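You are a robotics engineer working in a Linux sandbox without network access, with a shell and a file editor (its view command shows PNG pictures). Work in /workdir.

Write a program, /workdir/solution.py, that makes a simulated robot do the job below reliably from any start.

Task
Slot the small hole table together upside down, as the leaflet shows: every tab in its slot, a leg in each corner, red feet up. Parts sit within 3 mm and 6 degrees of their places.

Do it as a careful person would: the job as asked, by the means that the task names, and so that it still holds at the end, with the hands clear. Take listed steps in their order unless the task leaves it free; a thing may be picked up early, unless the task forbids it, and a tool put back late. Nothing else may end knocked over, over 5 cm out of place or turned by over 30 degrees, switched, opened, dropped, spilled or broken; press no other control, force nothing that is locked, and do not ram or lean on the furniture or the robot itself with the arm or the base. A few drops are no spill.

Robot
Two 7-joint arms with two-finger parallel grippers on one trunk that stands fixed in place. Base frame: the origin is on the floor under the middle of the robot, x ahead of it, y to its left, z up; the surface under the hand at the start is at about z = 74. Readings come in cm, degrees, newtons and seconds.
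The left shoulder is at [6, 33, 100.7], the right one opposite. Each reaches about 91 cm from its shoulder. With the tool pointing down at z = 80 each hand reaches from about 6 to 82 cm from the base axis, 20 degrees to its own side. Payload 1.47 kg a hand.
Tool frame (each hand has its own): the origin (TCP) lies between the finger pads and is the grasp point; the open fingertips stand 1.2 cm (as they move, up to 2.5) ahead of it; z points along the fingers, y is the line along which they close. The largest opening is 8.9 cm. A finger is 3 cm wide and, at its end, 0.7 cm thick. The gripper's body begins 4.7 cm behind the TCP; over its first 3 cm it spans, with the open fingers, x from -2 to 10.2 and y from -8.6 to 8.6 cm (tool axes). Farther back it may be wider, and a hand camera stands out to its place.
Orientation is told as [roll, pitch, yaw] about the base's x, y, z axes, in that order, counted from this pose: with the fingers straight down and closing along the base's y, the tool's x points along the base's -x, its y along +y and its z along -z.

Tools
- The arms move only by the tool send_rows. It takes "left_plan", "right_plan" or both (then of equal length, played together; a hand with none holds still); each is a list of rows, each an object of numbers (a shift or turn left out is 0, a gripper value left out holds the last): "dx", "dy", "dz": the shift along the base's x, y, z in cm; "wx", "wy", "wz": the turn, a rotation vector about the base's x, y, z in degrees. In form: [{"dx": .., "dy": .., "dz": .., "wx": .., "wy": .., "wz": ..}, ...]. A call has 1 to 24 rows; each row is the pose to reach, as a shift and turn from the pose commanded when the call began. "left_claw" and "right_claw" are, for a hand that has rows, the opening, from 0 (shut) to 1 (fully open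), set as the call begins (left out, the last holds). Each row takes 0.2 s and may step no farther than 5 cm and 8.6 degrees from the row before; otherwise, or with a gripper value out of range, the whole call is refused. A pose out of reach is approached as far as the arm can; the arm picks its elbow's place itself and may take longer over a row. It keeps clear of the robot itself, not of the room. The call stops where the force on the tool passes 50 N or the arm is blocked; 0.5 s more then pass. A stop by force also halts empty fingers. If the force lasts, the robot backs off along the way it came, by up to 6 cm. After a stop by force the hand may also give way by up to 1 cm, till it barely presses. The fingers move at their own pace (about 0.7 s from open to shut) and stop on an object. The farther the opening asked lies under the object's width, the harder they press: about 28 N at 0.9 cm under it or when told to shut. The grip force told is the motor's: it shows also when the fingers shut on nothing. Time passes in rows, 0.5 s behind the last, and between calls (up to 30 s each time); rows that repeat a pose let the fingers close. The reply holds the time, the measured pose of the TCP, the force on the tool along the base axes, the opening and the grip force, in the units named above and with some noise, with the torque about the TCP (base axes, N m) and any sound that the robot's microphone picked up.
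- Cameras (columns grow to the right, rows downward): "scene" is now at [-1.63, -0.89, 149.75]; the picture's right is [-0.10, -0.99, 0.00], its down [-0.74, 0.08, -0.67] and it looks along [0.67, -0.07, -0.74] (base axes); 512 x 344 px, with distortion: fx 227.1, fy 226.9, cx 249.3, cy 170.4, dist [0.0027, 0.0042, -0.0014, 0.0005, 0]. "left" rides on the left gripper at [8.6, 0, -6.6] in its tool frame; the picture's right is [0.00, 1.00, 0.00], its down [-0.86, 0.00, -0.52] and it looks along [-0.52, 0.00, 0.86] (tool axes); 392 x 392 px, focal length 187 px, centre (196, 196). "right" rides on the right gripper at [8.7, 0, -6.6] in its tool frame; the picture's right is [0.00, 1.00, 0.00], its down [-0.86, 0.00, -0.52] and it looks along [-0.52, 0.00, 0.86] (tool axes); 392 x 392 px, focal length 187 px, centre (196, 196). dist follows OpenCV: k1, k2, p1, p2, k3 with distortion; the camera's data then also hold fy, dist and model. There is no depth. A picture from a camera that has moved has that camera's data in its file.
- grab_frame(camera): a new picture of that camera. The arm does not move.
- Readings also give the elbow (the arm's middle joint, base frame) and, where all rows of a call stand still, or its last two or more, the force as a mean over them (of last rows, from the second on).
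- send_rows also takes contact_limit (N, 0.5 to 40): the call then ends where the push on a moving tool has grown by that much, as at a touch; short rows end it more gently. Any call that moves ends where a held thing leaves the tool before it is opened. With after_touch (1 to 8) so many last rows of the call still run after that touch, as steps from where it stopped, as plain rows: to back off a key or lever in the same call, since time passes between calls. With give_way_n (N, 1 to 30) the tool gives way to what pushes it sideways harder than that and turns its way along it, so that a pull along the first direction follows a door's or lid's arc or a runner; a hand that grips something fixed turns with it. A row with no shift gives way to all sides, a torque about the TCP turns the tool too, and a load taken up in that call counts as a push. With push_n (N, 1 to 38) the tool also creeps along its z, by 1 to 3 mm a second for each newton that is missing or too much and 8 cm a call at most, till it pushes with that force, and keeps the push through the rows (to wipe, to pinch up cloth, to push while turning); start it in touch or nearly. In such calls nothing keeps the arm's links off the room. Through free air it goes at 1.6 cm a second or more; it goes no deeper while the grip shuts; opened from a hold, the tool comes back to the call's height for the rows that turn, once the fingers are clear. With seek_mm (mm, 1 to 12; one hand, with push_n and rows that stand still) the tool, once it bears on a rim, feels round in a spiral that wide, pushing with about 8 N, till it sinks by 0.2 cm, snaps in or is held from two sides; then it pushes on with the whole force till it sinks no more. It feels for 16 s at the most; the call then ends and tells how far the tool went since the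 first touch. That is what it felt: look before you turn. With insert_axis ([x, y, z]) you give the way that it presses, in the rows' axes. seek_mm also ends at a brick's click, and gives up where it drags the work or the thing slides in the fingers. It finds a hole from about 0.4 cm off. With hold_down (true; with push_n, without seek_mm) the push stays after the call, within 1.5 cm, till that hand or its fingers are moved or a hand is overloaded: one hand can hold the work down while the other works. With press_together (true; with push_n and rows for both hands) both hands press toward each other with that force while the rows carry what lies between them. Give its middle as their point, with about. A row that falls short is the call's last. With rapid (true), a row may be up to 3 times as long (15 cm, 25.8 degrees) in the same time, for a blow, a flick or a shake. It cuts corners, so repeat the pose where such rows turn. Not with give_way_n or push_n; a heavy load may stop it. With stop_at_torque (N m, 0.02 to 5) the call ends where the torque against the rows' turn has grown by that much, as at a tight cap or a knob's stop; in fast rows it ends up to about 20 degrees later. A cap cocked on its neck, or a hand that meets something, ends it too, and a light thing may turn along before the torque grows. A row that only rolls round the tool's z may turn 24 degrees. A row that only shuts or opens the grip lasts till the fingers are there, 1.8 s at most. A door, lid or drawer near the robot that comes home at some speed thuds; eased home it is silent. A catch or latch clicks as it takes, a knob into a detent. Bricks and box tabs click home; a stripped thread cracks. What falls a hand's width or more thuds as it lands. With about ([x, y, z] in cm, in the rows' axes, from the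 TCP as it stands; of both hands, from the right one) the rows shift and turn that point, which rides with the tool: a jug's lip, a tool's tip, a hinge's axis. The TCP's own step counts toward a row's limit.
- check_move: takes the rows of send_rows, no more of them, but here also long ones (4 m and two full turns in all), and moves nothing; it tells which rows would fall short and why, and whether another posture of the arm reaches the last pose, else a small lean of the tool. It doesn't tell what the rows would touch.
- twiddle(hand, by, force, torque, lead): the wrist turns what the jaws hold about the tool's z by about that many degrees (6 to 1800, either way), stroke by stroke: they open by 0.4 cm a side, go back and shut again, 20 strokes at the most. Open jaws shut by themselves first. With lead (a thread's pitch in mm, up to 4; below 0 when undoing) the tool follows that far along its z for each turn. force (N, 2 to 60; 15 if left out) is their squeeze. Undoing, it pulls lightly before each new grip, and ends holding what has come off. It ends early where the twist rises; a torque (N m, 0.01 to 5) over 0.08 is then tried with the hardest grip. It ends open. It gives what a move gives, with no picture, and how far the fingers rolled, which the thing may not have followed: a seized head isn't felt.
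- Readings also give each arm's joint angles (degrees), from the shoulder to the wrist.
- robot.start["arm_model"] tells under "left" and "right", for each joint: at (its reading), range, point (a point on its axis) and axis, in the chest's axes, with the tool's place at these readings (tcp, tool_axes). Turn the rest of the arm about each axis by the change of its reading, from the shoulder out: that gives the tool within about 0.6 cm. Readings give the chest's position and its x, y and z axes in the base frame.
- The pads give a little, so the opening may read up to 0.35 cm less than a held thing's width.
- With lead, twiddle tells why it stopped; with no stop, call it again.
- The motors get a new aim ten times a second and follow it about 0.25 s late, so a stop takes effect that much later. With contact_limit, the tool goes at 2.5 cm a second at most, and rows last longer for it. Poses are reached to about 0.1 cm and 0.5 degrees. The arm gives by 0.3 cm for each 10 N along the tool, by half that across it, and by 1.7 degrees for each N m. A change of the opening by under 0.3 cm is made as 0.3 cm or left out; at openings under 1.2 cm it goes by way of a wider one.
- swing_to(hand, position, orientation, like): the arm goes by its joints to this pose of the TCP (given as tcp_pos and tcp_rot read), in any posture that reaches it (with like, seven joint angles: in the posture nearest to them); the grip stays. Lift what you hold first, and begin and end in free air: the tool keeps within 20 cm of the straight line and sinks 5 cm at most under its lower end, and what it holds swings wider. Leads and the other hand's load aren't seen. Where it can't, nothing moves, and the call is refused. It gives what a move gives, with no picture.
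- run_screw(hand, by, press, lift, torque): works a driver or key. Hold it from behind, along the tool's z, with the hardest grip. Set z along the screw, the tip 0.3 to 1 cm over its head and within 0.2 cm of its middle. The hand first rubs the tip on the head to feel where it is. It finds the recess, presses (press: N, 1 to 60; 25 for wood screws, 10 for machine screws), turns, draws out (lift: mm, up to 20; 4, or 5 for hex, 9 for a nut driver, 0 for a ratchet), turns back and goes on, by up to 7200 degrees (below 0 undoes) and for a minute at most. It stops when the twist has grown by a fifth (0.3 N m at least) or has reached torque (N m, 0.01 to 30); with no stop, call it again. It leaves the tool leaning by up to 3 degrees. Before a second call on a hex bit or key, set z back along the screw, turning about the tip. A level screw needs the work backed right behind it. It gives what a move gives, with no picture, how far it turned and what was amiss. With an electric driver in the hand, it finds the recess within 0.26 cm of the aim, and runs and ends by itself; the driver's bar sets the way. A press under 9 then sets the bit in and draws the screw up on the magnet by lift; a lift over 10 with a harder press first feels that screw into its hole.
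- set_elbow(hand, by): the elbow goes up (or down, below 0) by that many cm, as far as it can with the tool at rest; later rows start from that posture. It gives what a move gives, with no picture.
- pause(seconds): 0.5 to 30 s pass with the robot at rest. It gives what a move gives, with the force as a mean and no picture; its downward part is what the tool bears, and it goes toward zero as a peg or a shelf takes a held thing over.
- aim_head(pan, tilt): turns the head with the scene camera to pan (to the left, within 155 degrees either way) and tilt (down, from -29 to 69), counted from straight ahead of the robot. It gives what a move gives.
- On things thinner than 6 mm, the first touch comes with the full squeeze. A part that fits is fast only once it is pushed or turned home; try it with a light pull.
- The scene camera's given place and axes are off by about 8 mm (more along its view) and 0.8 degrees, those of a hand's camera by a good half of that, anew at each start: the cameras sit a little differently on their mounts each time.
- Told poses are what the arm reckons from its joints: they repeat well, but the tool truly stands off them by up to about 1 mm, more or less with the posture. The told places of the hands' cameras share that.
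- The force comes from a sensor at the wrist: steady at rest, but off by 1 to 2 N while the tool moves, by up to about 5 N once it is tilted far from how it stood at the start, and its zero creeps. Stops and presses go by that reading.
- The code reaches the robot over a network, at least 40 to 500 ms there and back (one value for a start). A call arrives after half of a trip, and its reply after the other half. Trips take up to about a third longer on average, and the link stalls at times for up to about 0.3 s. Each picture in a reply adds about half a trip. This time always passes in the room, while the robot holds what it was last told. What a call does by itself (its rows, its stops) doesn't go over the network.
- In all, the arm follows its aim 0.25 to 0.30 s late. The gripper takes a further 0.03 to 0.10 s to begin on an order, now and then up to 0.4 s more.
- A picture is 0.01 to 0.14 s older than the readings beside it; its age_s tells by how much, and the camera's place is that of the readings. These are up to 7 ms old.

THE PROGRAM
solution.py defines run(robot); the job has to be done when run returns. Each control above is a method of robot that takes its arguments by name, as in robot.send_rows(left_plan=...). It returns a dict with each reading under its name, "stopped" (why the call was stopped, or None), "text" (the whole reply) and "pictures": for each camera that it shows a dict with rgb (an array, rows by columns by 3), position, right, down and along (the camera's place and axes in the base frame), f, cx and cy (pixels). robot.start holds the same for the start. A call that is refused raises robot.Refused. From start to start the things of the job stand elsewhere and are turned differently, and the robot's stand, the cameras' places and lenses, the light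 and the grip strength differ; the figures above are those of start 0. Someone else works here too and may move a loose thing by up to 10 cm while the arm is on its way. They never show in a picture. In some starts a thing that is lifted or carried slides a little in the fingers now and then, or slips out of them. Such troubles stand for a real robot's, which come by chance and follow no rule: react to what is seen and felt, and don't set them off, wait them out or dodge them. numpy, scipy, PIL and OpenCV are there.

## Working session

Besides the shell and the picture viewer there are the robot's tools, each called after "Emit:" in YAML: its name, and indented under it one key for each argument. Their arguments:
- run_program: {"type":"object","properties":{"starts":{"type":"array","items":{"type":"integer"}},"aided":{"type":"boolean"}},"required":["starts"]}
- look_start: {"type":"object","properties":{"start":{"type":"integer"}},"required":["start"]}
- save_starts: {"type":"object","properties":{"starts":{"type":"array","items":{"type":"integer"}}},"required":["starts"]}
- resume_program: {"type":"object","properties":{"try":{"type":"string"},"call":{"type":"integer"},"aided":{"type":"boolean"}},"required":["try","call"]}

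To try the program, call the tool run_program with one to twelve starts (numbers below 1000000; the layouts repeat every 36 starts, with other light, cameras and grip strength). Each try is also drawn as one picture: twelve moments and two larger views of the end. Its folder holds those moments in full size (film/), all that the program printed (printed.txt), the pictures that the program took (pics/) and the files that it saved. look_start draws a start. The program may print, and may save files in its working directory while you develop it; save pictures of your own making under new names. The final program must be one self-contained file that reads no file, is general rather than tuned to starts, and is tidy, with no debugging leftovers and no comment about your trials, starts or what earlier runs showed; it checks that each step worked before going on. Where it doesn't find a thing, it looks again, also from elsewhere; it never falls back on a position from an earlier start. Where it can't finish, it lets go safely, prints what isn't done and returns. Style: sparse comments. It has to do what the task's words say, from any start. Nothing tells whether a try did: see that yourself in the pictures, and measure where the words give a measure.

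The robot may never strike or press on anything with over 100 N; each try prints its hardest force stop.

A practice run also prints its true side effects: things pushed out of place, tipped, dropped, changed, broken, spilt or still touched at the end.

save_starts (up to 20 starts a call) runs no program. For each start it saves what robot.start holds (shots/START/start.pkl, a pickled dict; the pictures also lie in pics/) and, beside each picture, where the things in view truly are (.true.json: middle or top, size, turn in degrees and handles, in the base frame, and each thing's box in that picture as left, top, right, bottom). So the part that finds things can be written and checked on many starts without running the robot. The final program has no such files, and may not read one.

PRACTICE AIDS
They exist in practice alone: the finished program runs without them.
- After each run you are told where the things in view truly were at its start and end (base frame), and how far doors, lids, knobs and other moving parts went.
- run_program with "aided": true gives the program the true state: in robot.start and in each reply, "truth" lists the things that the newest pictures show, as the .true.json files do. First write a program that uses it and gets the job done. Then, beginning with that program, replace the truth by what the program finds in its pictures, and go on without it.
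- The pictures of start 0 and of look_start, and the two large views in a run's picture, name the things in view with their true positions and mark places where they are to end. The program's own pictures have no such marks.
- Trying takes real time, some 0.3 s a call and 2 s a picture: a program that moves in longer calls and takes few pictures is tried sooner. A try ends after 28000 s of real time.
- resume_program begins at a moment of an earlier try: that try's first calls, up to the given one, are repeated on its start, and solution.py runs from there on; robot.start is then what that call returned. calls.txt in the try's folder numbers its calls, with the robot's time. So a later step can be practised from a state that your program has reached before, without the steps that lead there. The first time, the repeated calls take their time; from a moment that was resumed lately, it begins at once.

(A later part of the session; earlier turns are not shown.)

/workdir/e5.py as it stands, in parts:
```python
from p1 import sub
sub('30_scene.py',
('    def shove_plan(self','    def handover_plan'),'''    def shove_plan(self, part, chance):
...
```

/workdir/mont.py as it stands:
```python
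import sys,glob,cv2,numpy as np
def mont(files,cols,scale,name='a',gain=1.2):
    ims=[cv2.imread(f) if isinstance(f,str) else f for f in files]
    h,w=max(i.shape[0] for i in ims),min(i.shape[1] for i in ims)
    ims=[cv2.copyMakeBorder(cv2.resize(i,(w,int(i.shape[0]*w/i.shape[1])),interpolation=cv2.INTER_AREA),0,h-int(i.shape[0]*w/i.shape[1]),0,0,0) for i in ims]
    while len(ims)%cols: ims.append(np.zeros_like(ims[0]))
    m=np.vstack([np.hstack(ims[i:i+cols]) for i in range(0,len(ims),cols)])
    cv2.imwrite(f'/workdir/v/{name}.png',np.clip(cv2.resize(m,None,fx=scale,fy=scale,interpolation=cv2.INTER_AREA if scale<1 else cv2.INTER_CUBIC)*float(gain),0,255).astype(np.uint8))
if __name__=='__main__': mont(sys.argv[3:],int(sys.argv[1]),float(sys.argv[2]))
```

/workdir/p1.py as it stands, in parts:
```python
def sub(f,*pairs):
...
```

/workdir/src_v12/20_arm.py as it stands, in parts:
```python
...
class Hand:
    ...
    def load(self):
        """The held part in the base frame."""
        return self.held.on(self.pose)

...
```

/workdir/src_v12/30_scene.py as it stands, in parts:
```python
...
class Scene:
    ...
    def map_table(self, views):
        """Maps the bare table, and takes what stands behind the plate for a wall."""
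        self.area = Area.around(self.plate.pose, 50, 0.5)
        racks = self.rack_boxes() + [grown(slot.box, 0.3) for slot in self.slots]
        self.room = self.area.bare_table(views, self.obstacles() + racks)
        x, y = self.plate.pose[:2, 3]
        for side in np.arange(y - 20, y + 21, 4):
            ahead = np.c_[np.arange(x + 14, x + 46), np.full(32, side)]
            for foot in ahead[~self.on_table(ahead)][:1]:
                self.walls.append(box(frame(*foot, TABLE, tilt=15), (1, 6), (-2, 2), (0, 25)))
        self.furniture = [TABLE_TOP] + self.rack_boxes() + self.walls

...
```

```bash
cd /workdir && cat src/10_vision.py src/11_stray.py
```

```text
# ---------------------------------------------------------------- vision

def directions(picture):
    """Edge directions as complex numbers of twice their normal's angle, from 0 (faint) to 1 in size."""
    slope = cv2.Sobel(picture, -1, 1, 0) + 1j * cv2.Sobel(picture, -1, 0, 1)
    return (slope ** 2).sum(2) / ((np.abs(slope) ** 2).sum(2) + 70 ** 2)


def levelled(rgb):
    """Raises the contrast of a dim or soft picture, and smooths the grain that this brings out."""
    grey = rgb.mean(2)
    strong = np.percentile(np.hypot(cv2.Sobel(grey, -1, 1, 0), cv2.Sobel(grey, -1, 0, 1)), 97)
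    gain = float(np.clip(235 / (strong + 1), 1, 1.8))
    return gain * cv2.GaussianBlur(rgb, (0, 0), 0.4 * gain)


class View:
    """A picture with its camera. mount holds that camera's offset from its told place."""

    def __init__(self, picture, mount=None, blockers=()):
        self.rgb = levelled(np.asarray(picture['rgb'], np.float32))
        self.directions = directions(self.rgb)
        self.told = np.eye(4)
        axes = np.column_stack([picture[key] for key in ('right', 'down', 'along')])
        self.told[:3] = np.c_[Rotation.from_matrix(axes).as_matrix(), picture['position']]
        self.focal = np.array([picture['f'], picture.get('fy', picture['f'])])
        self.centre = np.array([picture['cx'], picture['cy']]) - 0.5
        self.radial = np.asarray(picture.get('dist', (0, 0)))[:2]
        self.mount = np.zeros(6) if mount is None else mount
        self.blockers = list(blockers)

    @property
    def pose(self):
        return self.told @ frame(*self.mount)

    def pixels(self, points):
        """Where points of the camera's frame fall in the picture."""
        flat = points[..., :2] / np.maximum(points[..., 2:], 0.1)
        square = np.minimum((flat ** 2).sum(-1, keepdims=True), 4)
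        return flat * (1 + square * (self.radial[0] + square * self.radial[1])) * self.focal + self.centre

    def project(self, points):
        return self.pixels(apply(inverse(self.pose), points))

    def on_level(self, pixel, z):
        pose = self.pose
        ray = (pixel - self.centre) / self.focal @ pose[:3, :2].T + pose[:3, 2]
        return pose[:3, 3] + ray * (z - pose[2, 3]) / np.minimum(ray[..., 2:], -1e-3)

    def shows(self, points, blockers=()):
        pixels = self.project(points)
        seen = ((pixels > 3) & (pixels < np.array(self.rgb.shape[1::-1]) - 4)).all(1)
        seen[seen] = ~hidden(self.pose[:3, 3], points[seen], self.blockers + list(blockers))
        return seen

    def colours(self, pixels):
        rows = np.clip(pixels, -9, 999).astype(np.float32).reshape(len(pixels), -1, 2)
        found = cv2.remap(self.rgb, rows, None, cv2.INTER_CUBIC, borderMode=cv2.BORDER_REPLICATE)
        return found.reshape(pixels.shape[:-1] + (3,))


class Sight:
    """The edges of a part that one view shows."""

    def __init__(self, view, part, blockers=()):
        edges = EDGES[part.kind]
        self.view = view
        to_camera = inverse(view.pose) @ part.pose
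        sight = inverse(to_camera)[:3, 3] - edges[:, :3]
        face, wall = ((sight * edges[:, i:i + 3]).sum(1) > 0 for i in (6, 9))
        self.edges = edges
        pixels, normals = self.normals(to_camera)
        below = view.pixels(apply(to_camera, edges[:, :3] - edges[:, 6:9] * edges[:, 12:13]))
        width = np.abs(((below - pixels) * normals).sum(1))
        keep = edges[np.arange(len(edges)), 13 + face + 2 * wall] > 0
        # A wall that is only a pixel wide blurs into its edge.
        keep &= ~(wall & (width > 0.3) & (width < 1.5))
        # Seen edge on, a strip shows only its top.
        if part.kind in STRIPS:
            keep &= (np.abs(sight[:, 1]) > 0.06 * np.linalg.norm(sight, axis=1)) | (edges[:, 2] > -0.01)
        self.edges = edges[keep & view.shows(apply(part.pose, edges[:, :3]), blockers)]

    def normals(self, to_camera):
        pixels = self.view.pixels(apply(to_camera, self.edges[:, :3]))
        along = self.view.pixels(apply(to_camera, self.edges[:, :3] + 0.01 * self.edges[:, 3:6])) - pixels
        along /= np.linalg.norm(along, axis=1, keepdims=True) + 1e-12
        return pixels, along[:, ::-1] * [1, -1]

    def likeness(self, to_camera):
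        """For each edge, from -1 to 1, how well the picture shows it right where it is expected."""
        pixels, normals = self.normals(to_camera)
        shown = map_coordinates(self.view.directions, pixels.T[::-1], order=1)
        return (shown * (normals @ [1, -1j]) ** 2).real

    def locate(self, to_camera, reach):
        """Finds each edge within reach pixels of where it is expected."""
        self.found = np.zeros(len(self.edges), bool)
        self.pixels, self.across = self.normals(to_camera)
        if not len(self.edges):
            return
        steps = np.arange(-reach - 1, reach + 1.01, 0.25)
        grid = (self.pixels[:, None, None] + steps[:, None, None] * self.across[:, None, None]
                + np.array([[-1], [0], [1]]) * (self.across[:, ::-1] * [1, -1])[:, None, None])
        # Blur is even on both sides of an edge only in linear light.
        light = np.maximum(self.view.colours(grid).mean(2), 1) ** 2.2
        profile = light / (2.2 * light.mean((1, 2), keepdims=True) ** (1.2 / 2.2))
        slope, steps = np.linalg.norm(profile[:, 4:] - profile[:, :-4], axis=2), steps[2:-2]
        before, here, after = slope[:, :-2], slope[:, 1:-1], slope[:, 2:]
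        merit = here * (here >= before) * (here > after) * np.exp(-(steps[1:-1] / reach) ** 2)
        best = np.arange(len(merit)), merit.argmax(1)
        bend = np.minimum(before[best] - 2 * here[best] + after[best], -1e-6)
        offset = steps[1:-1][best[1]] + 0.125 * (before[best] - after[best]) / bend
        self.found = merit[best] > 8
        self.pixels = self.pixels + offset[:, None] * self.across

    def misses(self, to_camera):
        expected = self.view.pixels(apply(to_camera, self.edges[self.found, :3]))
        return ((self.pixels[self.found] - expected) * self.across[self.found]).sum(1)


def fit(sights, transforms, spread, reaches=(4, 3, 2, 1.5), located=False):
    """Finds the small offsets x, about spread in size, at which the part-to-camera transforms(x)
    lay the sights on their pictures. Returns x, and the share and count of edges that agree."""
    spread = np.asarray(spread, float)
    x = np.zeros(len(spread))

    def misses(offsets):
        return np.concatenate([s.misses(t) for s, t in zip(sights, transforms(offsets * spread))])

    for reach in reaches:
        if not located:
            for sight, transform in zip(sights, transforms(x * spread)):
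                sight.locate(transform, reach)
        miss = misses(x)
        slopes = np.column_stack([(misses(x + d) - miss) / 0.01 for d in 0.01 * np.eye(len(x))])
        change = np.zeros(len(x))
        for _ in range(6):
            weight = 4 / (1 + ((miss + slopes @ change) / (0.2 * reach)) ** 2)
            weighted = slopes.T * weight
            change = -np.linalg.solve(weighted @ slopes + np.eye(len(x)), weighted @ miss + x)
        x += change
    for sight, transform in zip(sights, transforms(x * spread)):
        sight.count = int((np.abs(sight.misses(transform)) < 0.6).sum())
    count = sum(sight.count for sight in sights)
    return x * spread, count / max(1, sum(len(sight.edges) for sight in sights)), count


def refine(part, views, blockers=(), spread=(1, 1, 0.03, 8, 0, 0), reaches=(4, 3, 2, 1.5), fitted=(), starts=()):
    """Fits a part to views; spread tells how free it is along and about its own axes. fitted lists
    the parts that ride on it, and starts further offsets to begin from."""
    places = [frame()] + [seat.pose for seat in fitted]
    group = [part] + [seat.on(part.pose) for seat in fitted]
    boxes = [member.box for member in group]
    sights = [Sight(view, member, list(blockers) + boxes[:i] + boxes[i + 1:])
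              for view in views for i, member in enumerate(group)]
    best = None
    for start in (frame(), *starts):
        to_cameras = [inverse(view.pose) @ part.pose @ start for view in views]
        x, support, count = fit(sights, lambda x: [to_camera @ frame(*x) @ place for to_camera in to_cameras
                                                   for place in places], spread, reaches)
        if best is None or count > 1.1 * best.count:
            best = Part(part.kind, part.pose @ start @ frame(*x))
            best.support, best.count, best.sights = support, count, sights
            best.counts = [sight.count for sight in sights]
    return best


def leaning(roll):
    return frame(z=-STRIP_BODY, roll=roll) @ frame(z=STRIP_BODY)


def refit(part, views, blockers, spread):
    """Fits a part from several starts, since neighbouring edges are easily taken for each other."""
    starts = [frame(y=0.35), frame(y=-0.35)]
    if part.kind == 'leg':
        starts += [frame(0.35), frame(-0.35)]
    else:
        starts += [leaning(roll) for roll in (8, -8) if spread[5]]
        starts += [frame(x) for x in (0.7, -0.7, 1.4, -1.4, 2.1, -2.1) if spread[0] > 0.3]
    seen = refine(part, views, blockers, spread, starts=starts)
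    seen.support *= not lacks_foot(seen, views, blockers)
    return seen


def presence(part, views, blockers):
    """How well the views show a part in its place, from -1 to 1, and by what angle it leans there.
    None if they show too little of that place."""
    sights = [Sight(view, part, blockers) for view in views]
    if sum(len(sight.edges) for sight in sights) < 30:
        return None

    def likeness(offset):
        return np.concatenate([s.likeness(inverse(s.view.pose) @ part.pose @ offset) for s in sights]).mean()

    best, lean = max((likeness(leaning(roll)), roll) for roll in ([0] if part.kind == 'leg' else range(-16, 17)))
    raised = max(likeness(frame(z=z, tilt=tilt)) for z, tilt in ((0.5, 0), (0.3, 2), (0.3, -2)))
    return best * (raised < best + 0.05 and not lacks_foot(part, views, blockers)), lean


class Area:
    """A level patch of the table, in square cells."""

    def __init__(self, xs, ys, cell=0.2):
        self.cell = cell
        self.points = np.stack(np.meshgrid(np.arange(*xs, cell), np.arange(*ys, cell)), -1)

    @classmethod
    def around(cls, pose, radius, cell=0.2):
        x, y = pose[:2, 3]
        return cls((x - radius, x + radius), (y - radius, y + radius), cell)

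    def picture(self, view, z, blockers=()):
        """The view as seen from straight above at height z, and which cells it shows."""
        points = np.dstack([self.points, np.full(self.points.shape[:2], z)])
        coarse = points[::3, ::3]
        seen = view.shows(coarse.reshape(-1, 3), blockers).reshape(coarse.shape[:2]).astype(np.uint8)
        seen = cv2.resize(seen, points.shape[1::-1], interpolation=cv2.INTER_NEAREST)
        return view.colours(view.project(points)), cv2.erode(seen, np.ones((5, 5))) > 0

    def directions(self, views, z, blockers=()):
        total, count = 0, 0
        for view in views:
            picture, seen = self.picture(view, z, blockers)
            total = total + seen * directions(picture)
            count = count + seen
        return total / np.maximum(count, 1)

    def search(self, views, z, outline, yaws, count, apart, blockers=()):
        """The poses at height z at which a flat outline lies best on the views' edges."""
        size = self.points.shape[:2]
        pad = int(np.abs(outline[:, :2]).max() * 1.5 / self.cell)
        shape = [fft.next_fast_len(n + pad) for n in size]
        spectrum = fft.fft2(self.directions(views, z, blockers).astype(np.complex64), shape)
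        best, best_yaw = np.full(size, -1.0), np.zeros(size)
        for yaw in yaws:
            spin = np.exp(1j * np.radians(yaw))
            at = -(outline[:, :2] @ [1, 1j]) * spin / self.cell
            stamp = np.zeros(shape, np.complex64)
            np.add.at(stamp, (np.rint(at.imag).astype(int), np.rint(at.real).astype(int)),
                      -np.conj((outline[:, 2:] @ [1, 1j]) * spin) ** 2 / len(outline))
            score = fft.ifft2(spectrum * fft.fft2(stamp)).real[:size[0], :size[1]]
            best_yaw[score > best] = yaw
            best = np.maximum(best, score)
        found = []
        for _ in range(count):
            cell = np.unravel_index(best.argmax(), size)
            pose = frame(*self.points[cell], z, best_yaw[cell])
            found.append((pose, best[cell]))
            local = np.abs((self.points - pose[:2, 3]) @ pose[:2, :2])
            best[(local < apart).all(2)] = -1
        return found

    def bare_table(self, views, blockers):
        """For each cell, how far it lies from anything that is neither table nor among the blockers."""
        votes = np.zeros(self.points.shape[:2])
        for view in views:
            picture, seen = self.picture(view, TABLE, [grown(b, 0.6) for b in blockers])
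            # Seen at a slant, a table's side would pass for its top.
            seen &= np.linalg.norm(self.points - view.pose[:2, 3], axis=2) < 0.75 * (view.pose[2, 3] - TABLE)
            shade = np.log(cv2.GaussianBlur(picture, (0, 0), 0.7).clip(0) + 8)
            tint = shade - shade[..., 1:2] * (1, 0, 1)
            warm = seen & (tint[..., 0] - tint[..., 2] > 0.3)
            if warm.sum() > 100:
                wood = (np.abs(tint - np.median(tint[warm], 0)) < (0.12, 0.7, 0.2)).all(2)
                votes += seen * np.where(wood, 1.1, -1)
        bare = votes > 0
        for b in blockers:
            gap = (np.abs((self.points - b[:2, 3]) @ b[:2, :3]) - b[3, :3]).max(2)
            bare |= (gap < 1.5) | (gap < 4) & (votes == 0)
        return cv2.distanceTransform(np.pad(bare, 1).astype(np.uint8), cv2.DIST_L2, 5)[1:-1, 1:-1] * self.cell

    def value(self, cells, points):
        index = (np.atleast_2d(points)[:, :2] - self.points[0, 0]) / self.cell
        return map_coordinates(cells, index.T[::-1], order=1)


def top_outline(kind, face=frame()):
    """The outline of the part's face that lies level on top when the part has the pose face."""
    edges = EDGES[kind]
    points, along = apply(face, edges[:, :3]), edges[:, 3:6] @ face[:3, :3].T
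    keep = (np.abs(points[:, 2]) < 0.01) & (np.abs(along[:, 2]) < 0.01)
    return np.c_[points[keep, :2], along[keep, :2]]


def find_plate(views, area, blockers=(), spread=(1, 1, 0.03, 8, 0, 0), fitted=(), yaws=range(0, 180, 2)):
    """The plate, with the parts fitted in it, or None."""
    guesses = [pose for pose, _ in area.search(views, PLATE_TOP, top_outline('plate'), yaws, 4, 2, blockers)]
    tops = [top_outline(seat.kind, shifted(seat.pose, z=-STRIP_BODY)) for seat in fitted if seat.kind != 'leg']
    if len(tops) > 2:
        found = area.search(views, PLATE_TOP + STRIP_BODY, np.vstack(tops), yaws, 4, 2, blockers)
        guesses += [shifted(pose, z=-STRIP_BODY) for pose, _ in found]
    fits = [Part('plate', pose) for pose in guesses]
    for _ in range(2):
        fits = [refine(plate, views, blockers, spread, fitted=fitted) for plate in fits]
    best = max(fits, key=lambda plate: plate.count)
    return best if best.support > (0.52 if fitted else 0.6) and best.count > 60 else None


def calibrate(plates):
    """From one hand's separate fits of the resting plate: its camera's mount, and the plate."""
    sights = [plate.sights[0] for plate in plates]
    start = frame(*plates[0].pose[:2, 3], PLATE_TOP, heading(plates[0].pose))
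    starts = [start @ frame(yaw=180 * round((heading(plate.pose) - heading(start)) / 180)) for plate in plates]

    def transforms(x):
        return [inverse(sight.view.told @ frame(*x[:6])) @ shifted(pose, *x[6:9] + sag) @ frame(yaw=x[9])
                for sight, pose, sag in zip(sights, starts, x[10:].reshape(-1, 3))]

    spread = [1, 1, 1, 1, 1, 1, 3, 3, 0.1, 3] + [0.03] * 3 * len(sights)
    x, support, _ = fit(sights, transforms, spread, (100, 10, 3, 1.5, 1.5), located=True)
    return x[:6], Part('plate', shifted(start, *x[6:9]) @ frame(yaw=x[9])), support


def is_red(view, level=0.28):
    red, green, blue = cv2.split(cv2.GaussianBlur(view.rgb, (0, 0), 0.8))
    return (red - np.maximum(green, blue)) > level * (red + green + blue + 30)


def lacks_foot(part, views, blockers):
    """Whether the part is a leg and the views show no red where its foot should be."""
    if part.kind != 'leg':
        return False
    points = apply(part.pose, np.c_[circle(0, 0, 1.1)[:, :2], np.full(12, -FOOT / 2)])
    blockers = [box(part.pose, (-2.2, 2.2), (-2.2, 2.2), (-FOOT, -FOOT - LEG_BODY)), *blockers]
    red = []
    for view in views:
        column, row = np.rint(view.project(points[view.shows(points, blockers)])).astype(int).T
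        red += list(cv2.dilate(is_red(view, 0.17).astype(np.uint8), np.ones((3, 3)))[row, column])
    return len(red) > 5 and np.mean(red) < 0.3


def red_spots(view):
    """The middles and areas, in pixels, of the picture's red patches."""
    _, _, stats, middles = cv2.connectedComponentsWithStats(is_red(view).astype(np.uint8))
    return zip(middles[1:], stats[1:, cv2.CC_STAT_AREA])


def find_standing_legs(views, blockers=(), base=TABLE):
    top, legs = base + LEG_BODY + FOOT, []
    for view in views:
        eye = view.pose
        for middle, area in red_spots(view):
            spot = view.on_level(middle, top - FOOT / 4)
            ray = spot - eye[:3, 3]
            depth = ray @ eye[:3, 2]
            expected = np.pi * (FOOT_RADIUS * view.focal[0]) ** 2 * -ray[2] / depth ** 3
            if not 0.6 < area / expected < 2 or any(np.linalg.norm(leg.pose[:2, 3] - spot[:2]) < 2.5 for leg in legs):
                continue
            fits = [refine(Part('leg', frame(*spot[:2], top, yaw)), views, blockers, (0.5, 0.5, 0.01, 10, 0, 0))
                    for yaw in range(0, 90, 15)]
            best = max(fits, key=lambda leg: leg.count)
            if best.support > 0.38 and best.count > 40:
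                legs.append(best)
    return legs


def tell_strip(line_pose, views, kinds, blockers):
    """Which strip lies along that line, and where on it, going by holes, notches and ends."""
    best = None
    for kind in kinds:
        sights = [Sight(view, Part(kind, line_pose), blockers) for view in views]
        for sight in sights:
            sight.edges = sight.edges[np.abs(sight.edges[:, 3]) < 0.9]
        starts = [inverse(sight.view.pose) @ line_pose for sight in sights]
        for x in np.arange(-4, 4.01, 0.15):
            scores = np.concatenate([s.likeness(start @ frame(x)) for s, start in zip(sights, starts)])
            score = scores.sum() / (len(scores) + 20)
            if best is None or score > best.likeness:
                best = Part(kind, line_pose @ frame(x))
                best.likeness = score
    return best


def find_upright_strips(views, area, top, kinds, count, blockers=()):
    """Strips that stand on edge with their top at that height."""
    found = area.search(views, top, top_outline('short apron'), np.arange(0, 180, 1.5), count, (14, 1.5), blockers)
    lines = [Part('short apron', pose) for pose, score in found if score > 0.4]
    strips = []
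    for strip in lines:
        others = [other.box for other in lines if other is not strip] + list(blockers)
        strip = refine(strip, views, others, (0.01, 0.2, 0.005, 2, 0, 0), (2, 1.5))
        strip = tell_strip(strip.pose, views, kinds, others)
        seen = refine(strip, views, others, (0.2, 0.2, 0.005, 2, 0, 0), (2, 1.5))
        if strip.likeness > 0.25 and sum(count > 40 for count in seen.counts) > 1:
            strips.append(seen)
    return strips


def clues(view, known, on_table):
    """What a view shows beyond the known parts, in four layers: two for the directions of edges,
    one for grey where table should be (below 0 for wood), and one for red."""
    size = view.rgb.shape[1::-1]
    grid = np.stack(np.meshgrid(*(np.arange(1, n, 2) - 0.5 for n in size)), -1)
    ground = view.on_level(grid.reshape(-1, 2), TABLE + 0.05)
    boxes = [part.box for part in known]

    def enlarged(mask, margin):
        mask = cv2.resize(mask.reshape(grid.shape[:2]).astype(np.uint8), size)
        return cv2.erode(mask, np.ones((margin, margin)))

    free = enlarged(~hidden(view.pose[:3, 3], ground, view.blockers), 7)
    open_ground = enlarged(~hidden(view.pose[:3, 3], ground, boxes), 3)
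    table = enlarged(on_table(ground), 3) * free
    shade = np.log(cv2.GaussianBlur(view.rgb, (0, 0), 0.8) + 15)
    warmth = shade[..., 0] - shade[..., 2]
    wood = np.percentile(warmth[table * open_ground > 0], 60) if (table * open_ground).any() else 0.5
    red = is_red(view)
    grey = np.clip((wood - 0.25 - warmth) / 0.1, -1, 1) * ~red
    edges = table * cv2.dilate((grey >= 0).astype(np.uint8), np.ones((5, 5)))
    for part in known:
        lines = EDGES[part.kind][view.shows(apply(part.pose, EDGES[part.kind][:, :3]), boxes)]
        ends = [view.project(apply(part.pose, lines[:, :3] + side * lines[:, 3:6])) for side in (-0.3, 0.3)]
        cv2.polylines(edges, np.rint(np.stack(ends, 1)).astype(np.int32), False, 0, 3)
    edges = edges * directions(200 * shade)
    layers = edges.real, edges.imag, np.where(grey > 0, open_ground * table, free) * grey, red * open_ground
    return np.dstack(layers).astype(np.float32)


def surface(kind):
    """Points on a part's grey body and on its red foot."""
    if kind == 'leg':
        body = list(itertools.product((-1.4, 1.4), (-1.4, 1.4), np.arange(-10.4, -1, 1.1)))
        return np.array(body), np.c_[circle(0, 0, 1.2, count=8)[:, :2], np.full(8, -0.2)]
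    end, _, _, radius, holes, *_ = STRIPS[kind]
    body = [(x, 0, z) for x in np.linspace(0.4 - end, end - 0.4, int(1.4 * end)) for z in (-0.4, -2.25, -4.1)
            if z != -2.25 or np.abs(np.subtract(holes, x)).min() > radius + 0.3]
    return np.array(body), np.zeros((0, 3))


class Stray:
    """Looks for a part that may lie anyhow: random guesses at its pose climb toward the clues."""

    def __init__(self, kind, views, known, on_table):
        self.kind, self.views = kind, views
        self.boxes = [part.box for part in known]
        self.clues = [clues(view, known, on_table) for view in views]
        self.rng = np.random.default_rng(0)
        shape = Part(kind, frame()).box
        self.centre, self.half = shape[:3, 3], shape[3, :3]

    def blurred(self, blur):
        gain = np.float32([1 + blur / 2, 1 + blur / 2, 1, 1])
        return [cv2.GaussianBlur(clue, (0, 0), blur) * gain for clue in self.clues]

    def guesses(self, near, radius, count):
        rng = self.rng
        roll = rng.choice([0, 90, -90], count) + rng.uniform(-60, 60, count) * (rng.random(count) < 0.4)
        tilt = rng.uniform(-45, 45, count) * (rng.random(count) < 0.35) * (self.kind != 'leg')
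        turns = Rotation.from_euler('ZYX', np.c_[rng.uniform(0, 360, count), tilt, roll], degrees=True).as_matrix()
        heights = TABLE + rng.choice([0.3, 0.3, 0.3, 1.5, 3, 5.2], count) + np.abs(turns[:, 2]) @ self.half
        return turns, np.c_[near[:2] + rng.uniform(-radius, radius, (count, 2)), heights]

    def scores(self, turns, centres, layers, step):
        edges = EDGES[self.kind]
        edges = edges[(edges[:, 7] < 0.5) | (self.kind == 'leg')][::step]
        body, foot = surface(self.kind)
        points = (np.vstack([edges[:, :3], body, foot]) - self.centre).T.astype(np.float32)
        first, second = len(edges), len(edges) + len(body)
        total = 0
        for view, layer in zip(self.views, layers):
            turn = (view.pose[:3, :3].T @ turns).astype(np.float32)
            x, y, z = (turn @ points + apply(inverse(view.pose), centres)[..., None].astype(np.float32)).swapaxes(0, 1)
            x, y = x / np.maximum(z, 1), y / np.maximum(z, 1)
            (fx, fy), (cx, cy) = view.focal.tolist(), view.centre.tolist()
            shown = cv2.remap(layer, x * fx + cx, y * fy + cy, cv2.INTER_LINEAR)
            dx, dy, dz = (turn @ edges[:, 3:6].T.astype(np.float32)).swapaxes(0, 1)
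            dx, dy = dx - x[:, :first] * dz, dy - y[:, :first] * dz
            fitting = (shown[:, :first, 0] * (dy * dy - dx * dx) - shown[:, :first, 1] * 2 * dx * dy)
            total += (fitting / (dx * dx + dy * dy + 0.05)).mean(1)
            total += shown[:, first:second, 2].mean(1) * 0.5 + shown[:, second:, 3].sum(1) * 0.04
        return total / len(self.views)

    def part(self, turn, centre):
        pose = frame(*centre - turn @ self.centre)
        pose[:3, :3] = turn
        return Part(self.kind, pose)

    def climb(self, turns, centres, layers, step, size):
        rng, half = self.rng, self.half
        score = self.scores(turns, centres, layers, step)
        swing = 35 / np.hypot(np.roll(half, 1), np.roll(half, 2))
        for _ in range(100):
            scale = size * rng.choice([0.3, 1, 2]) * (rng.random((len(turns), 6)) < 0.6)
            change = rng.normal(0, 1, scale.shape) * scale * np.r_[0.3 + half / 15, swing]
            flip = np.diag([1, -1, -1]) if rng.random() < 0.1 else np.eye(3)
            turned = turns @ flip @ Rotation.from_rotvec(change[:, 3:], degrees=True).as_matrix()
            moved = centres + (turns @ change[:, :3, None])[..., 0]
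            moved[:, 2] = np.maximum(moved[:, 2], TABLE - 0.2 + np.abs(turned[:, 2]) @ half)
            new = self.scores(turned, moved, layers, step)
            better = new > score
            turns[better], centres[better], score[better] = turned[better], moved[better], new[better]
        return score

    def candidates(self, near, radius):
        turns, centres = self.guesses(near, radius, 150000)
        for blur, count, step in ((5, 800, 4), (2.5, 250, 2), (1.2, 60, 1)):
            layers = self.blurred(blur)
            score = np.concatenate([self.scores(turns[i:i + 3000], centres[i:i + 3000], layers, step)
                                    for i in range(0, len(turns), 3000)])
            best = self.distinct(turns, centres, score, count, 0.3 + blur / 4)
            if not best:
                return []
            turns, centres = turns[best], centres[best]
            score = self.climb(turns, centres, layers, step, blur / 5)
        return [self.part(turns[i], centres[i]) for i in self.distinct(turns, centres, score, 8, 0.6)]

    def distinct(self, turns, centres, score, count, overlap):
        """The best guesses that differ from each other and don't lie inside known parts."""
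        order = np.argsort(-score)[:4 * count + 60]
        keys = np.rint(np.c_[centres[order] / 1.5, 3 * turns[order, :, 2]])
        order = order[np.sort(np.unique(keys, axis=0, return_index=True)[1])][:2 * count + 30]
        return [i for i in order if clearance([self.part(turns[i], centres[i]).box], self.boxes) > -overlap][:count]

    def settle(self, part):
        """Fits the part closely: square to the table if it looks so, else at any slant."""
        free = refit(part, self.views, self.boxes, (0.3, 0.3, 0.3, 3, 3, 4))
        if not free.support:
            return free
        free = refine(free, self.views, self.boxes, (0.2, 0.2, 0.2, 2, 2, 3), (2, 1.5))
        up = free.pose[2, :3]
        axis = np.round(up)
        if up @ axis < np.cos(np.radians(10)) or np.abs(axis).sum() != 1:
            return free
        level = frame()
        level[:3, :3] = Rotation.from_rotvec(np.cross(axis, up)).as_matrix()
        level = free.pose @ frame(*self.centre) @ level @ frame(*-self.centre)
        level = refit(Part(part.kind, level), self.views, self.boxes, (0.3, 0.3, 0.3, *3 * np.abs(axis[::-1])))
        return level if level.support > free.support - 0.04 else free

    def find(self, near, hints=(), radius=14):
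        """The likely parts, each with a merit; hints are parts at poses worth a look."""
        found = list(hints) + self.candidates(near, radius)
        if self.kind == 'leg':
            found += [Part('leg', part.pose @ frame(z=-LEG_BODY - 2 * FOOT, roll=180)) for part in found]
        found = [self.settle(part) for part in found]
        layers = self.blurred(1.2)
        for part in found:
            part.merit = self.scores(part.pose[None, :3, :3], part.centre[None], layers, 1)[0] * part.support ** 2
        self.found = found  # dev
        return [part for part in found if part.support > 0.5 and part.count > 70 and part.merit > 0.1]
```

View /workdir/runs/055_start3035/film.png

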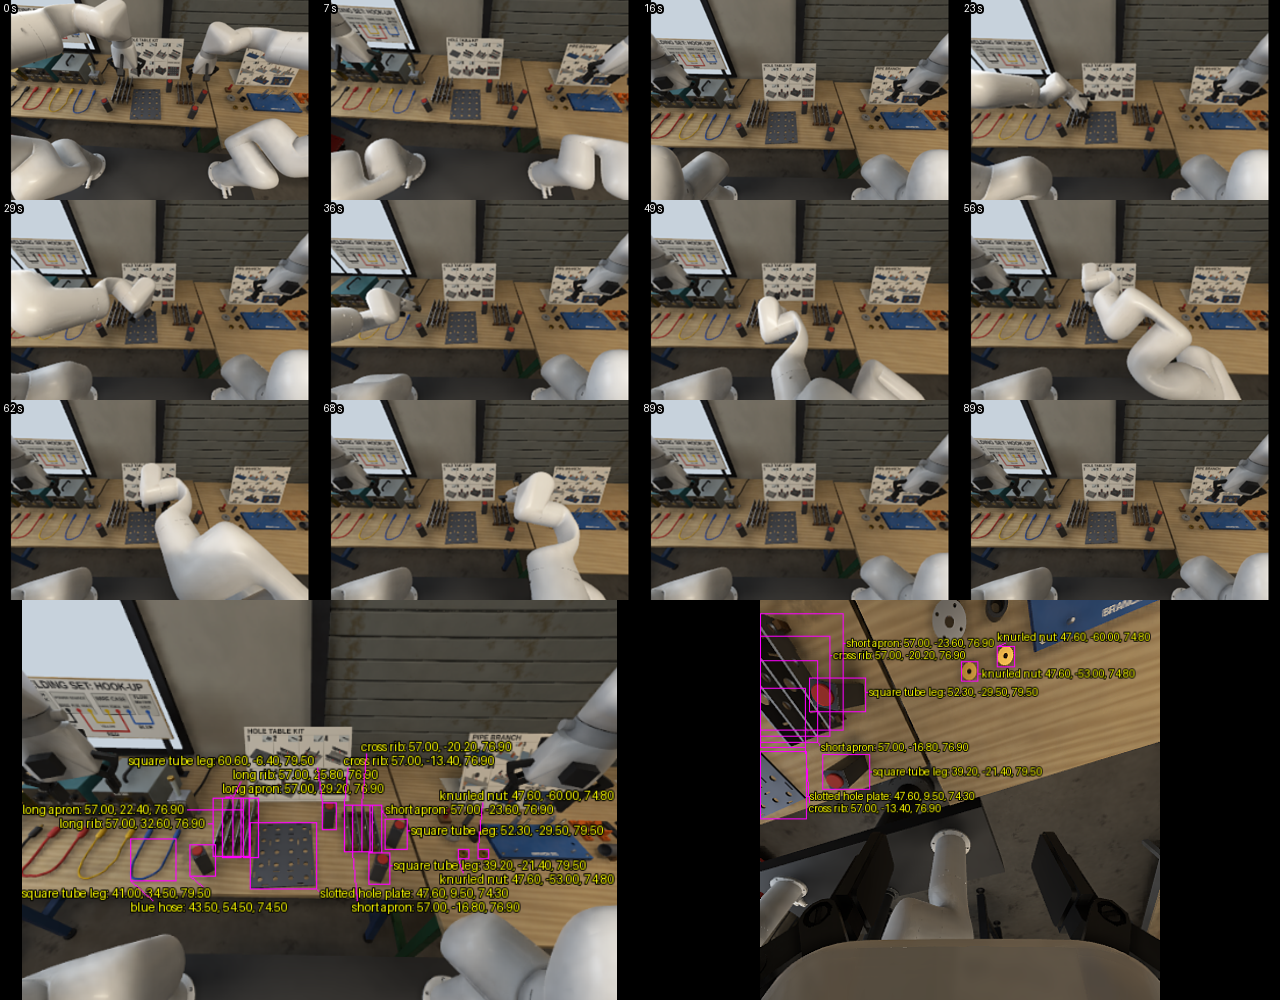

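```bash
cd /workdir && python3 - <<'E'
from p1 import sub
sub('30_scene.py','for side in np.arange(y - 20, y + 21, 4):','for side in y + np.arange(-20, 21, 4):',
'np.c_[np.arange(x + 14, x + 46), np.full(32, side)]','np.c_[x + np.arange(14, 46), np.full(32, side)]')
import numpy as np
xs=np.random.default_rng(0).uniform(44,78,200000)
bad=np.array([len(np.arange(x+14,x+46))!=32 for x in xs]); print('old form failed for',bad.mean(),'of plate places; x range',xs[bad].min(),xs[bad].max())
E
head -5 runs/055_start3030/calls.txt | cut -c1-250; cat pic.sh; cat q12.py; ls runs/055_start3030/pics | wc -l; ls runs/055_start3030/pics | tr '\n' ' ' | sed 's/[0-9]*_[a-z]*.json //g' | cut -c1-2500
```

```text
old form failed for 0.040655 of plate places; x range 44.000023349991885 49.999891226389416
1 3.4 s send_rows
2 6.4 s send_rows
3 10.2 s swing_to
4 14.0 s swing_to
5 15.3 s aim_head
#!/bin/bash
# pic.sh run fromcall tocall : pictures taken in that range of calls
ls runs/$1/pics | grep png | grep -v '^000' | sort -n > /tmp/pics.txt
awk -v a=$2 -v b=$3 -v r=$1 'NR==FNR{p[NR]=$1; next} /grab_frame/{n++; if($1>=a&&$1<=b) printf "runs/%s/pics/%s ", r, p[n]}' /tmp/pics.txt runs/$1/calls.txt; echo
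from lib import *
ims=[]
for f in sys.argv[1:]:
    r,c=f.split(':'); J=state(f'runs/{r}/state{int(c):04d}.pkl'); ims.append(topmap(J,k=7))
save('a',np.hstack(ims))
210
000_left.png 000_right.png 000_scene.png 008_scene.png 010_left.png 013_left.png 015_left.png 018_left.png 020_left.png 022_left.png 025_left.png 027_left.png 029_left.png 032_left.png 036_right.png 038_right.png 041_right.png 043_right.png 046_right.png 048_right.png 050_right.png 053_right.png 055_right.png 057_right.png 064_left.png 067_left.png 071_left.png 080_left.png 087_left.png 102_left.png 110_right.png 113_right.png 117_right.png 125_right.png 132_right.png 147_right.png 152_right.png 156_right.png 159_right.png 167_right.png 174_right.png 191_right.png 195_right.png 199_right.png 202_right.png 210_right.png 215_right.png 233_right.png 239_left.png 242_left.png 246_left.png 253_left.png 259_left.png 278_left.png 285_right.png 288_right.png 291_right.png 298_right.png 305_right.png 322_right.png 327_right.png 330_right.png 333_right.png 341_right.png 346_right.png 365_right.png 370_right.png 374_right.png 377_right.png 384_right.png 389_right.png 405_right.png 411_left.png 415_left.png 422_left.png 427_left.png 440_left.png 445_right.png 448_right.png 458_right.png 460_right.png 462_right.png 464_right.png 466_right.png 474_right.png 477_right.png 486_right.png 491_right.png 502_right.png 508_left.png 511_left.png 514_left.png 521_left.png 526_left.png 539_left.png 544_right.png 547_right.png 555_right.png 560_right.png 572_right.png 574_right.png 576_right.png 578_right.png 580_right.png 582_right.png 
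```

```bash
cd /workdir && R=runs/055_start3030; awk '/grab_frame/{n++} $1>=395 && $1<=432 {print $0, n}' $R/calls.txt | tr '\n' ';'; echo; for k in 440_left 445_right 448_right 458_right 474_right 477_right; do python3 -c "
import json;d=json.load(open('$R/pics/$k.json'));print('$k',[round(v,1) for v in d['position']],[round(v,2) for v in d['along']])"; done; python3 mont.py 3 1 $R/pics/{440_left,445_right,448_right,458_right,460_right,477_right}.png
```

```text
395 582.2 s grab_frame 74;396 586.4 s send_rows 74;397 588.8 s send_rows 74;398 589.9 s send_rows 74;399 591.0 s pause 74;400 591.1 s grab_frame 75;401 594.5 s send_rows 75;402 595.6 s pause 75;403 595.8 s grab_frame 76;404 597.1 s send_rows 76;405 598.8 s send_rows 76;406 600.7 s send_rows 76;407 603.2 s send_rows 76;408 607.5 s send_rows 76;409 608.5 s send_rows 76;410 610.4 s send_rows 76;411 612.3 s send_rows 76;412 612.4 s grab_frame 77;413 614.1 s send_rows 77;414 614.3 s grab_frame 78;415 616.0 s send_rows 78;416 616.1 s grab_frame 79;417 618.3 s send_rows 79;418 618.4 s grab_frame 80;419 620.6 s send_rows 80;420 620.7 s grab_frame 81;421 624.9 s send_rows 81;422 627.5 s send_rows 81;423 628.5 s send_rows 81;424 630.0 s send_rows 81;425 633.9 s send_rows 81;426 635.0 s send_rows 81;427 636.1 s pause 81;428 636.2 s grab_frame 82;429 639.7 s send_rows 82;430 640.8 s pause 82;431 640.9 s grab_frame 83;432 642.3 s send_rows 83;
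440_left [47.6, 0.3, 102.8] [0.02, 0.28, -0.96]
445_right [49.4, -32.4, 98.3] [-0.11, 0.25, -0.96]
448_right [49.3, -32.5, 92.3] [-0.11, 0.26, -0.96]
458_right [54.1, -23.1, 110.1] [-0.02, -0.0, -1.0]
474_right [66.0, -48.5, 98.4] [0.07, 0.27, -0.96]
477_right [66.2, -48.7, 92.2] [0.06, 0.27, -0.96]
```

View /workdir/v/a.png

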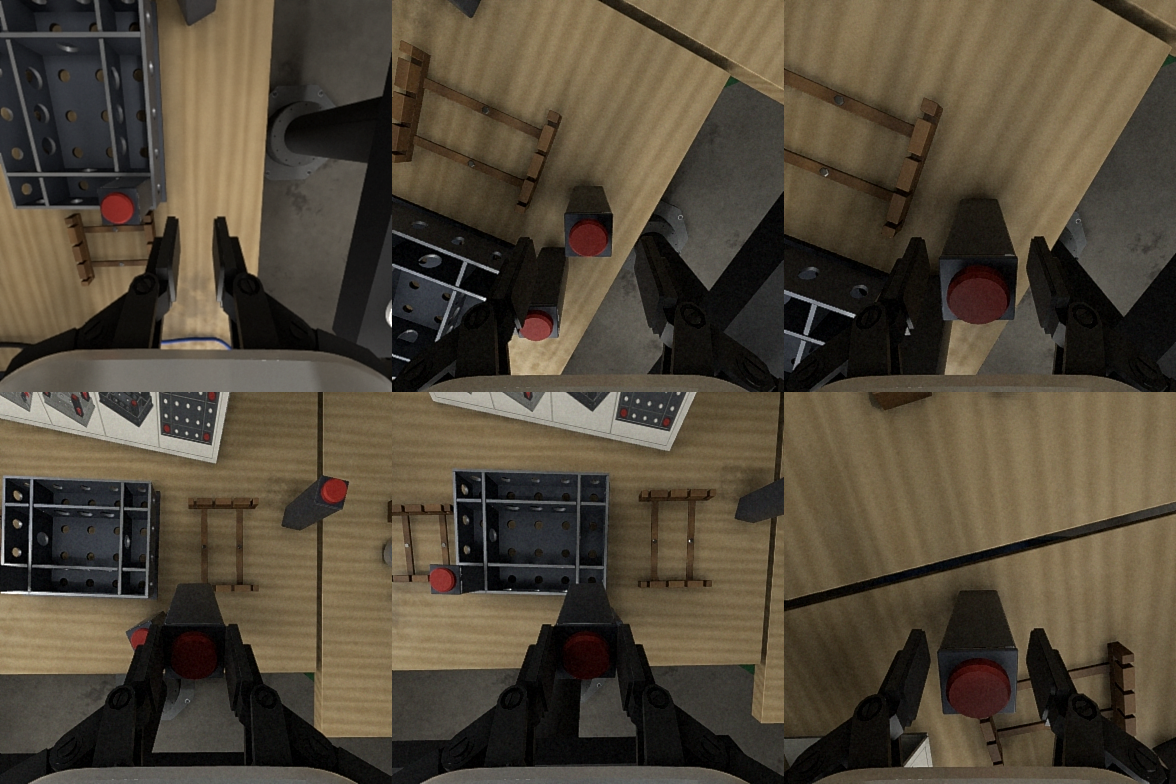

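```bash
cd /workdir && cat > solution.py <<'E'
def run(robot):
    print(robot.start['text'][:1200])
    robot.grab_frame(camera='scene'); robot.grab_frame(camera='right')
E
```

```text
(no output)
```

Emit:
resume_program:
  try: "055_start3030"
  call: 409

```text
start 3030: the program ran to its end; ended at 609 s after 2 calls; force stops 0; side effects: ht leg3 is still touched; picture: runs/056_start3030/film.png
truly, at the start (base frame, cm): slotted hole plate middle [62.8, -3.5, 74.3], turned -92.0 degrees; long rib middle [62.0, 22.6, 76.9], turned 0.0 degrees; long apron middle [62.0, 19.2, 76.9], turned 0.0 degrees; long rib middle [62.0, 15.8, 76.9], turned 0.0 degrees; long apron middle [62.0, 12.4, 76.9], turned 0.0 degrees; cross rib middle [62.0, -23.4, 76.9], turned 0.0 degrees; short apron middle [62.0, -26.8, 76.9], turned 0.0 degrees; cross rib middle [62.0, -30.2, 76.9], turned 0.0 degrees; short apron middle [62.0, -33.6, 76.9], turned 0.0 degrees; square tube leg middle [47.2, -16.1, 79.5], turned 24.0 degrees; square tube leg middle [67.5, -42.3, 79.5], turned 167.0 degrees; square tube leg middle [45.1, -5.9, 79.5], turned 95.0 degrees; square tube leg middle [46.4, -26.5, 79.5], turned -157.0 degrees; knurled nut middle [52.6, -63.0, 74.8], turned -90.0 degrees; pipe flange middle [60.4, -62.0, 74.9], turned -90.0 degrees
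truly, at the end (base frame, cm): slotted hole plate middle [62.8, -3.5, 74.3], turned -92.0 degrees; long rib middle [57.8, -3.3, 76.6], turned -92.0 degrees; long apron middle [53.3, -3.1, 76.6], turned -92.0 degrees; long rib middle [67.8, -3.7, 76.6], turned 88.0 degrees; long apron middle [72.3, -3.9, 76.6], turned 88.0 degrees; cross rib middle [62.5, -11.0, 76.6], turned -2.0 degrees; short apron middle [62.3, -15.5, 76.6], turned -2.0 degrees; cross rib middle [63.1, 4.0, 76.6], turned -2.0 degrees; short apron middle [63.2, 8.5, 76.6], turned -2.0 degrees; square tube leg middle [47.2, -16.1, 79.5], turned 24.0 degrees; square tube leg middle [67.5, -42.3, 79.5], turned 167.0 degrees; square tube leg middle [55.9, 6.6, 80.1], turned 88.0 degrees; square tube leg middle [56.2, -12.2, 84.6], turned -93.0 degrees; leaflet middle [91.5, -8.8, 87.3], turned -102.0 degrees; blue hose middle [48.5, 44.6, 74.5]; blue plug middle [59.7, 49.7, 74.8], turned -90.0 degrees
clock: 608.5
left_tcp_pos: [37.96, 48.01, 111.98]
left_tcp_rot: [0.2, -0.1, -160.1]
left_contact_force: [0.1, -0.2, 0.3]
left_mean force: [0.09, -0.25, 0.35]
left_torque: [0.04, 0.0, 0.0]
left_grip_width: 8.84
left_grip_force: 0.1
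left_joint angles: [-147.1, 33.9, 140.0, 113.3, -20.8, 93.7, 16.5]
left_elbow: [-3.1, 42.89, 127.31]
right_tcp_pos: [56.24, -12.13, 91.27]
right_tcp_rot: [-0.5, 15.0, 177.5]
right_contact_force: [-0.3, -0.1, -3.7]
right_mean force: [-0.23, -0.17, -3.46]
right_torque: [0.03, -0.05, 0.02]
right_grip_width: 4.0
right_grip_force: 28.1
right_joint angles: [-82.2, -55.6, 89.6, 115.3, 61.9, 61.8, -12.7]
right_elbow: [7.9, -8.41, 117.3]
right joints allow a turn about the tool's z of: [190.0, -200.0]
chest position: [0.01, -0.0, 100.7]
chest axes: [[1.0, 0.0, -0.0001], [0.0, 1.0, 0.0], [0.0001, 0.0, 1.0]]
head pan, tilt: [0.0, 45.0]
```

```bash
cd /workdir && python3 final.py solution.py && cp solution.py final_057.py && rm -rf src_v12 && cp -r src src_v12 && diff final_055.py solution.py
```

```text
lines 2180 once: ['run']
attrs never read: set()
undefined: set()
1203,1204c1203,1204
<         for side in np.arange(y - 20, y + 21, 4):
<             ahead = np.c_[np.arange(x + 14, x + 46), np.full(32, side)]
---
>         for side in y + np.arange(-20, 21, 4):
>             ahead = np.c_[x + np.arange(14, 46), np.full(32, side)]
```

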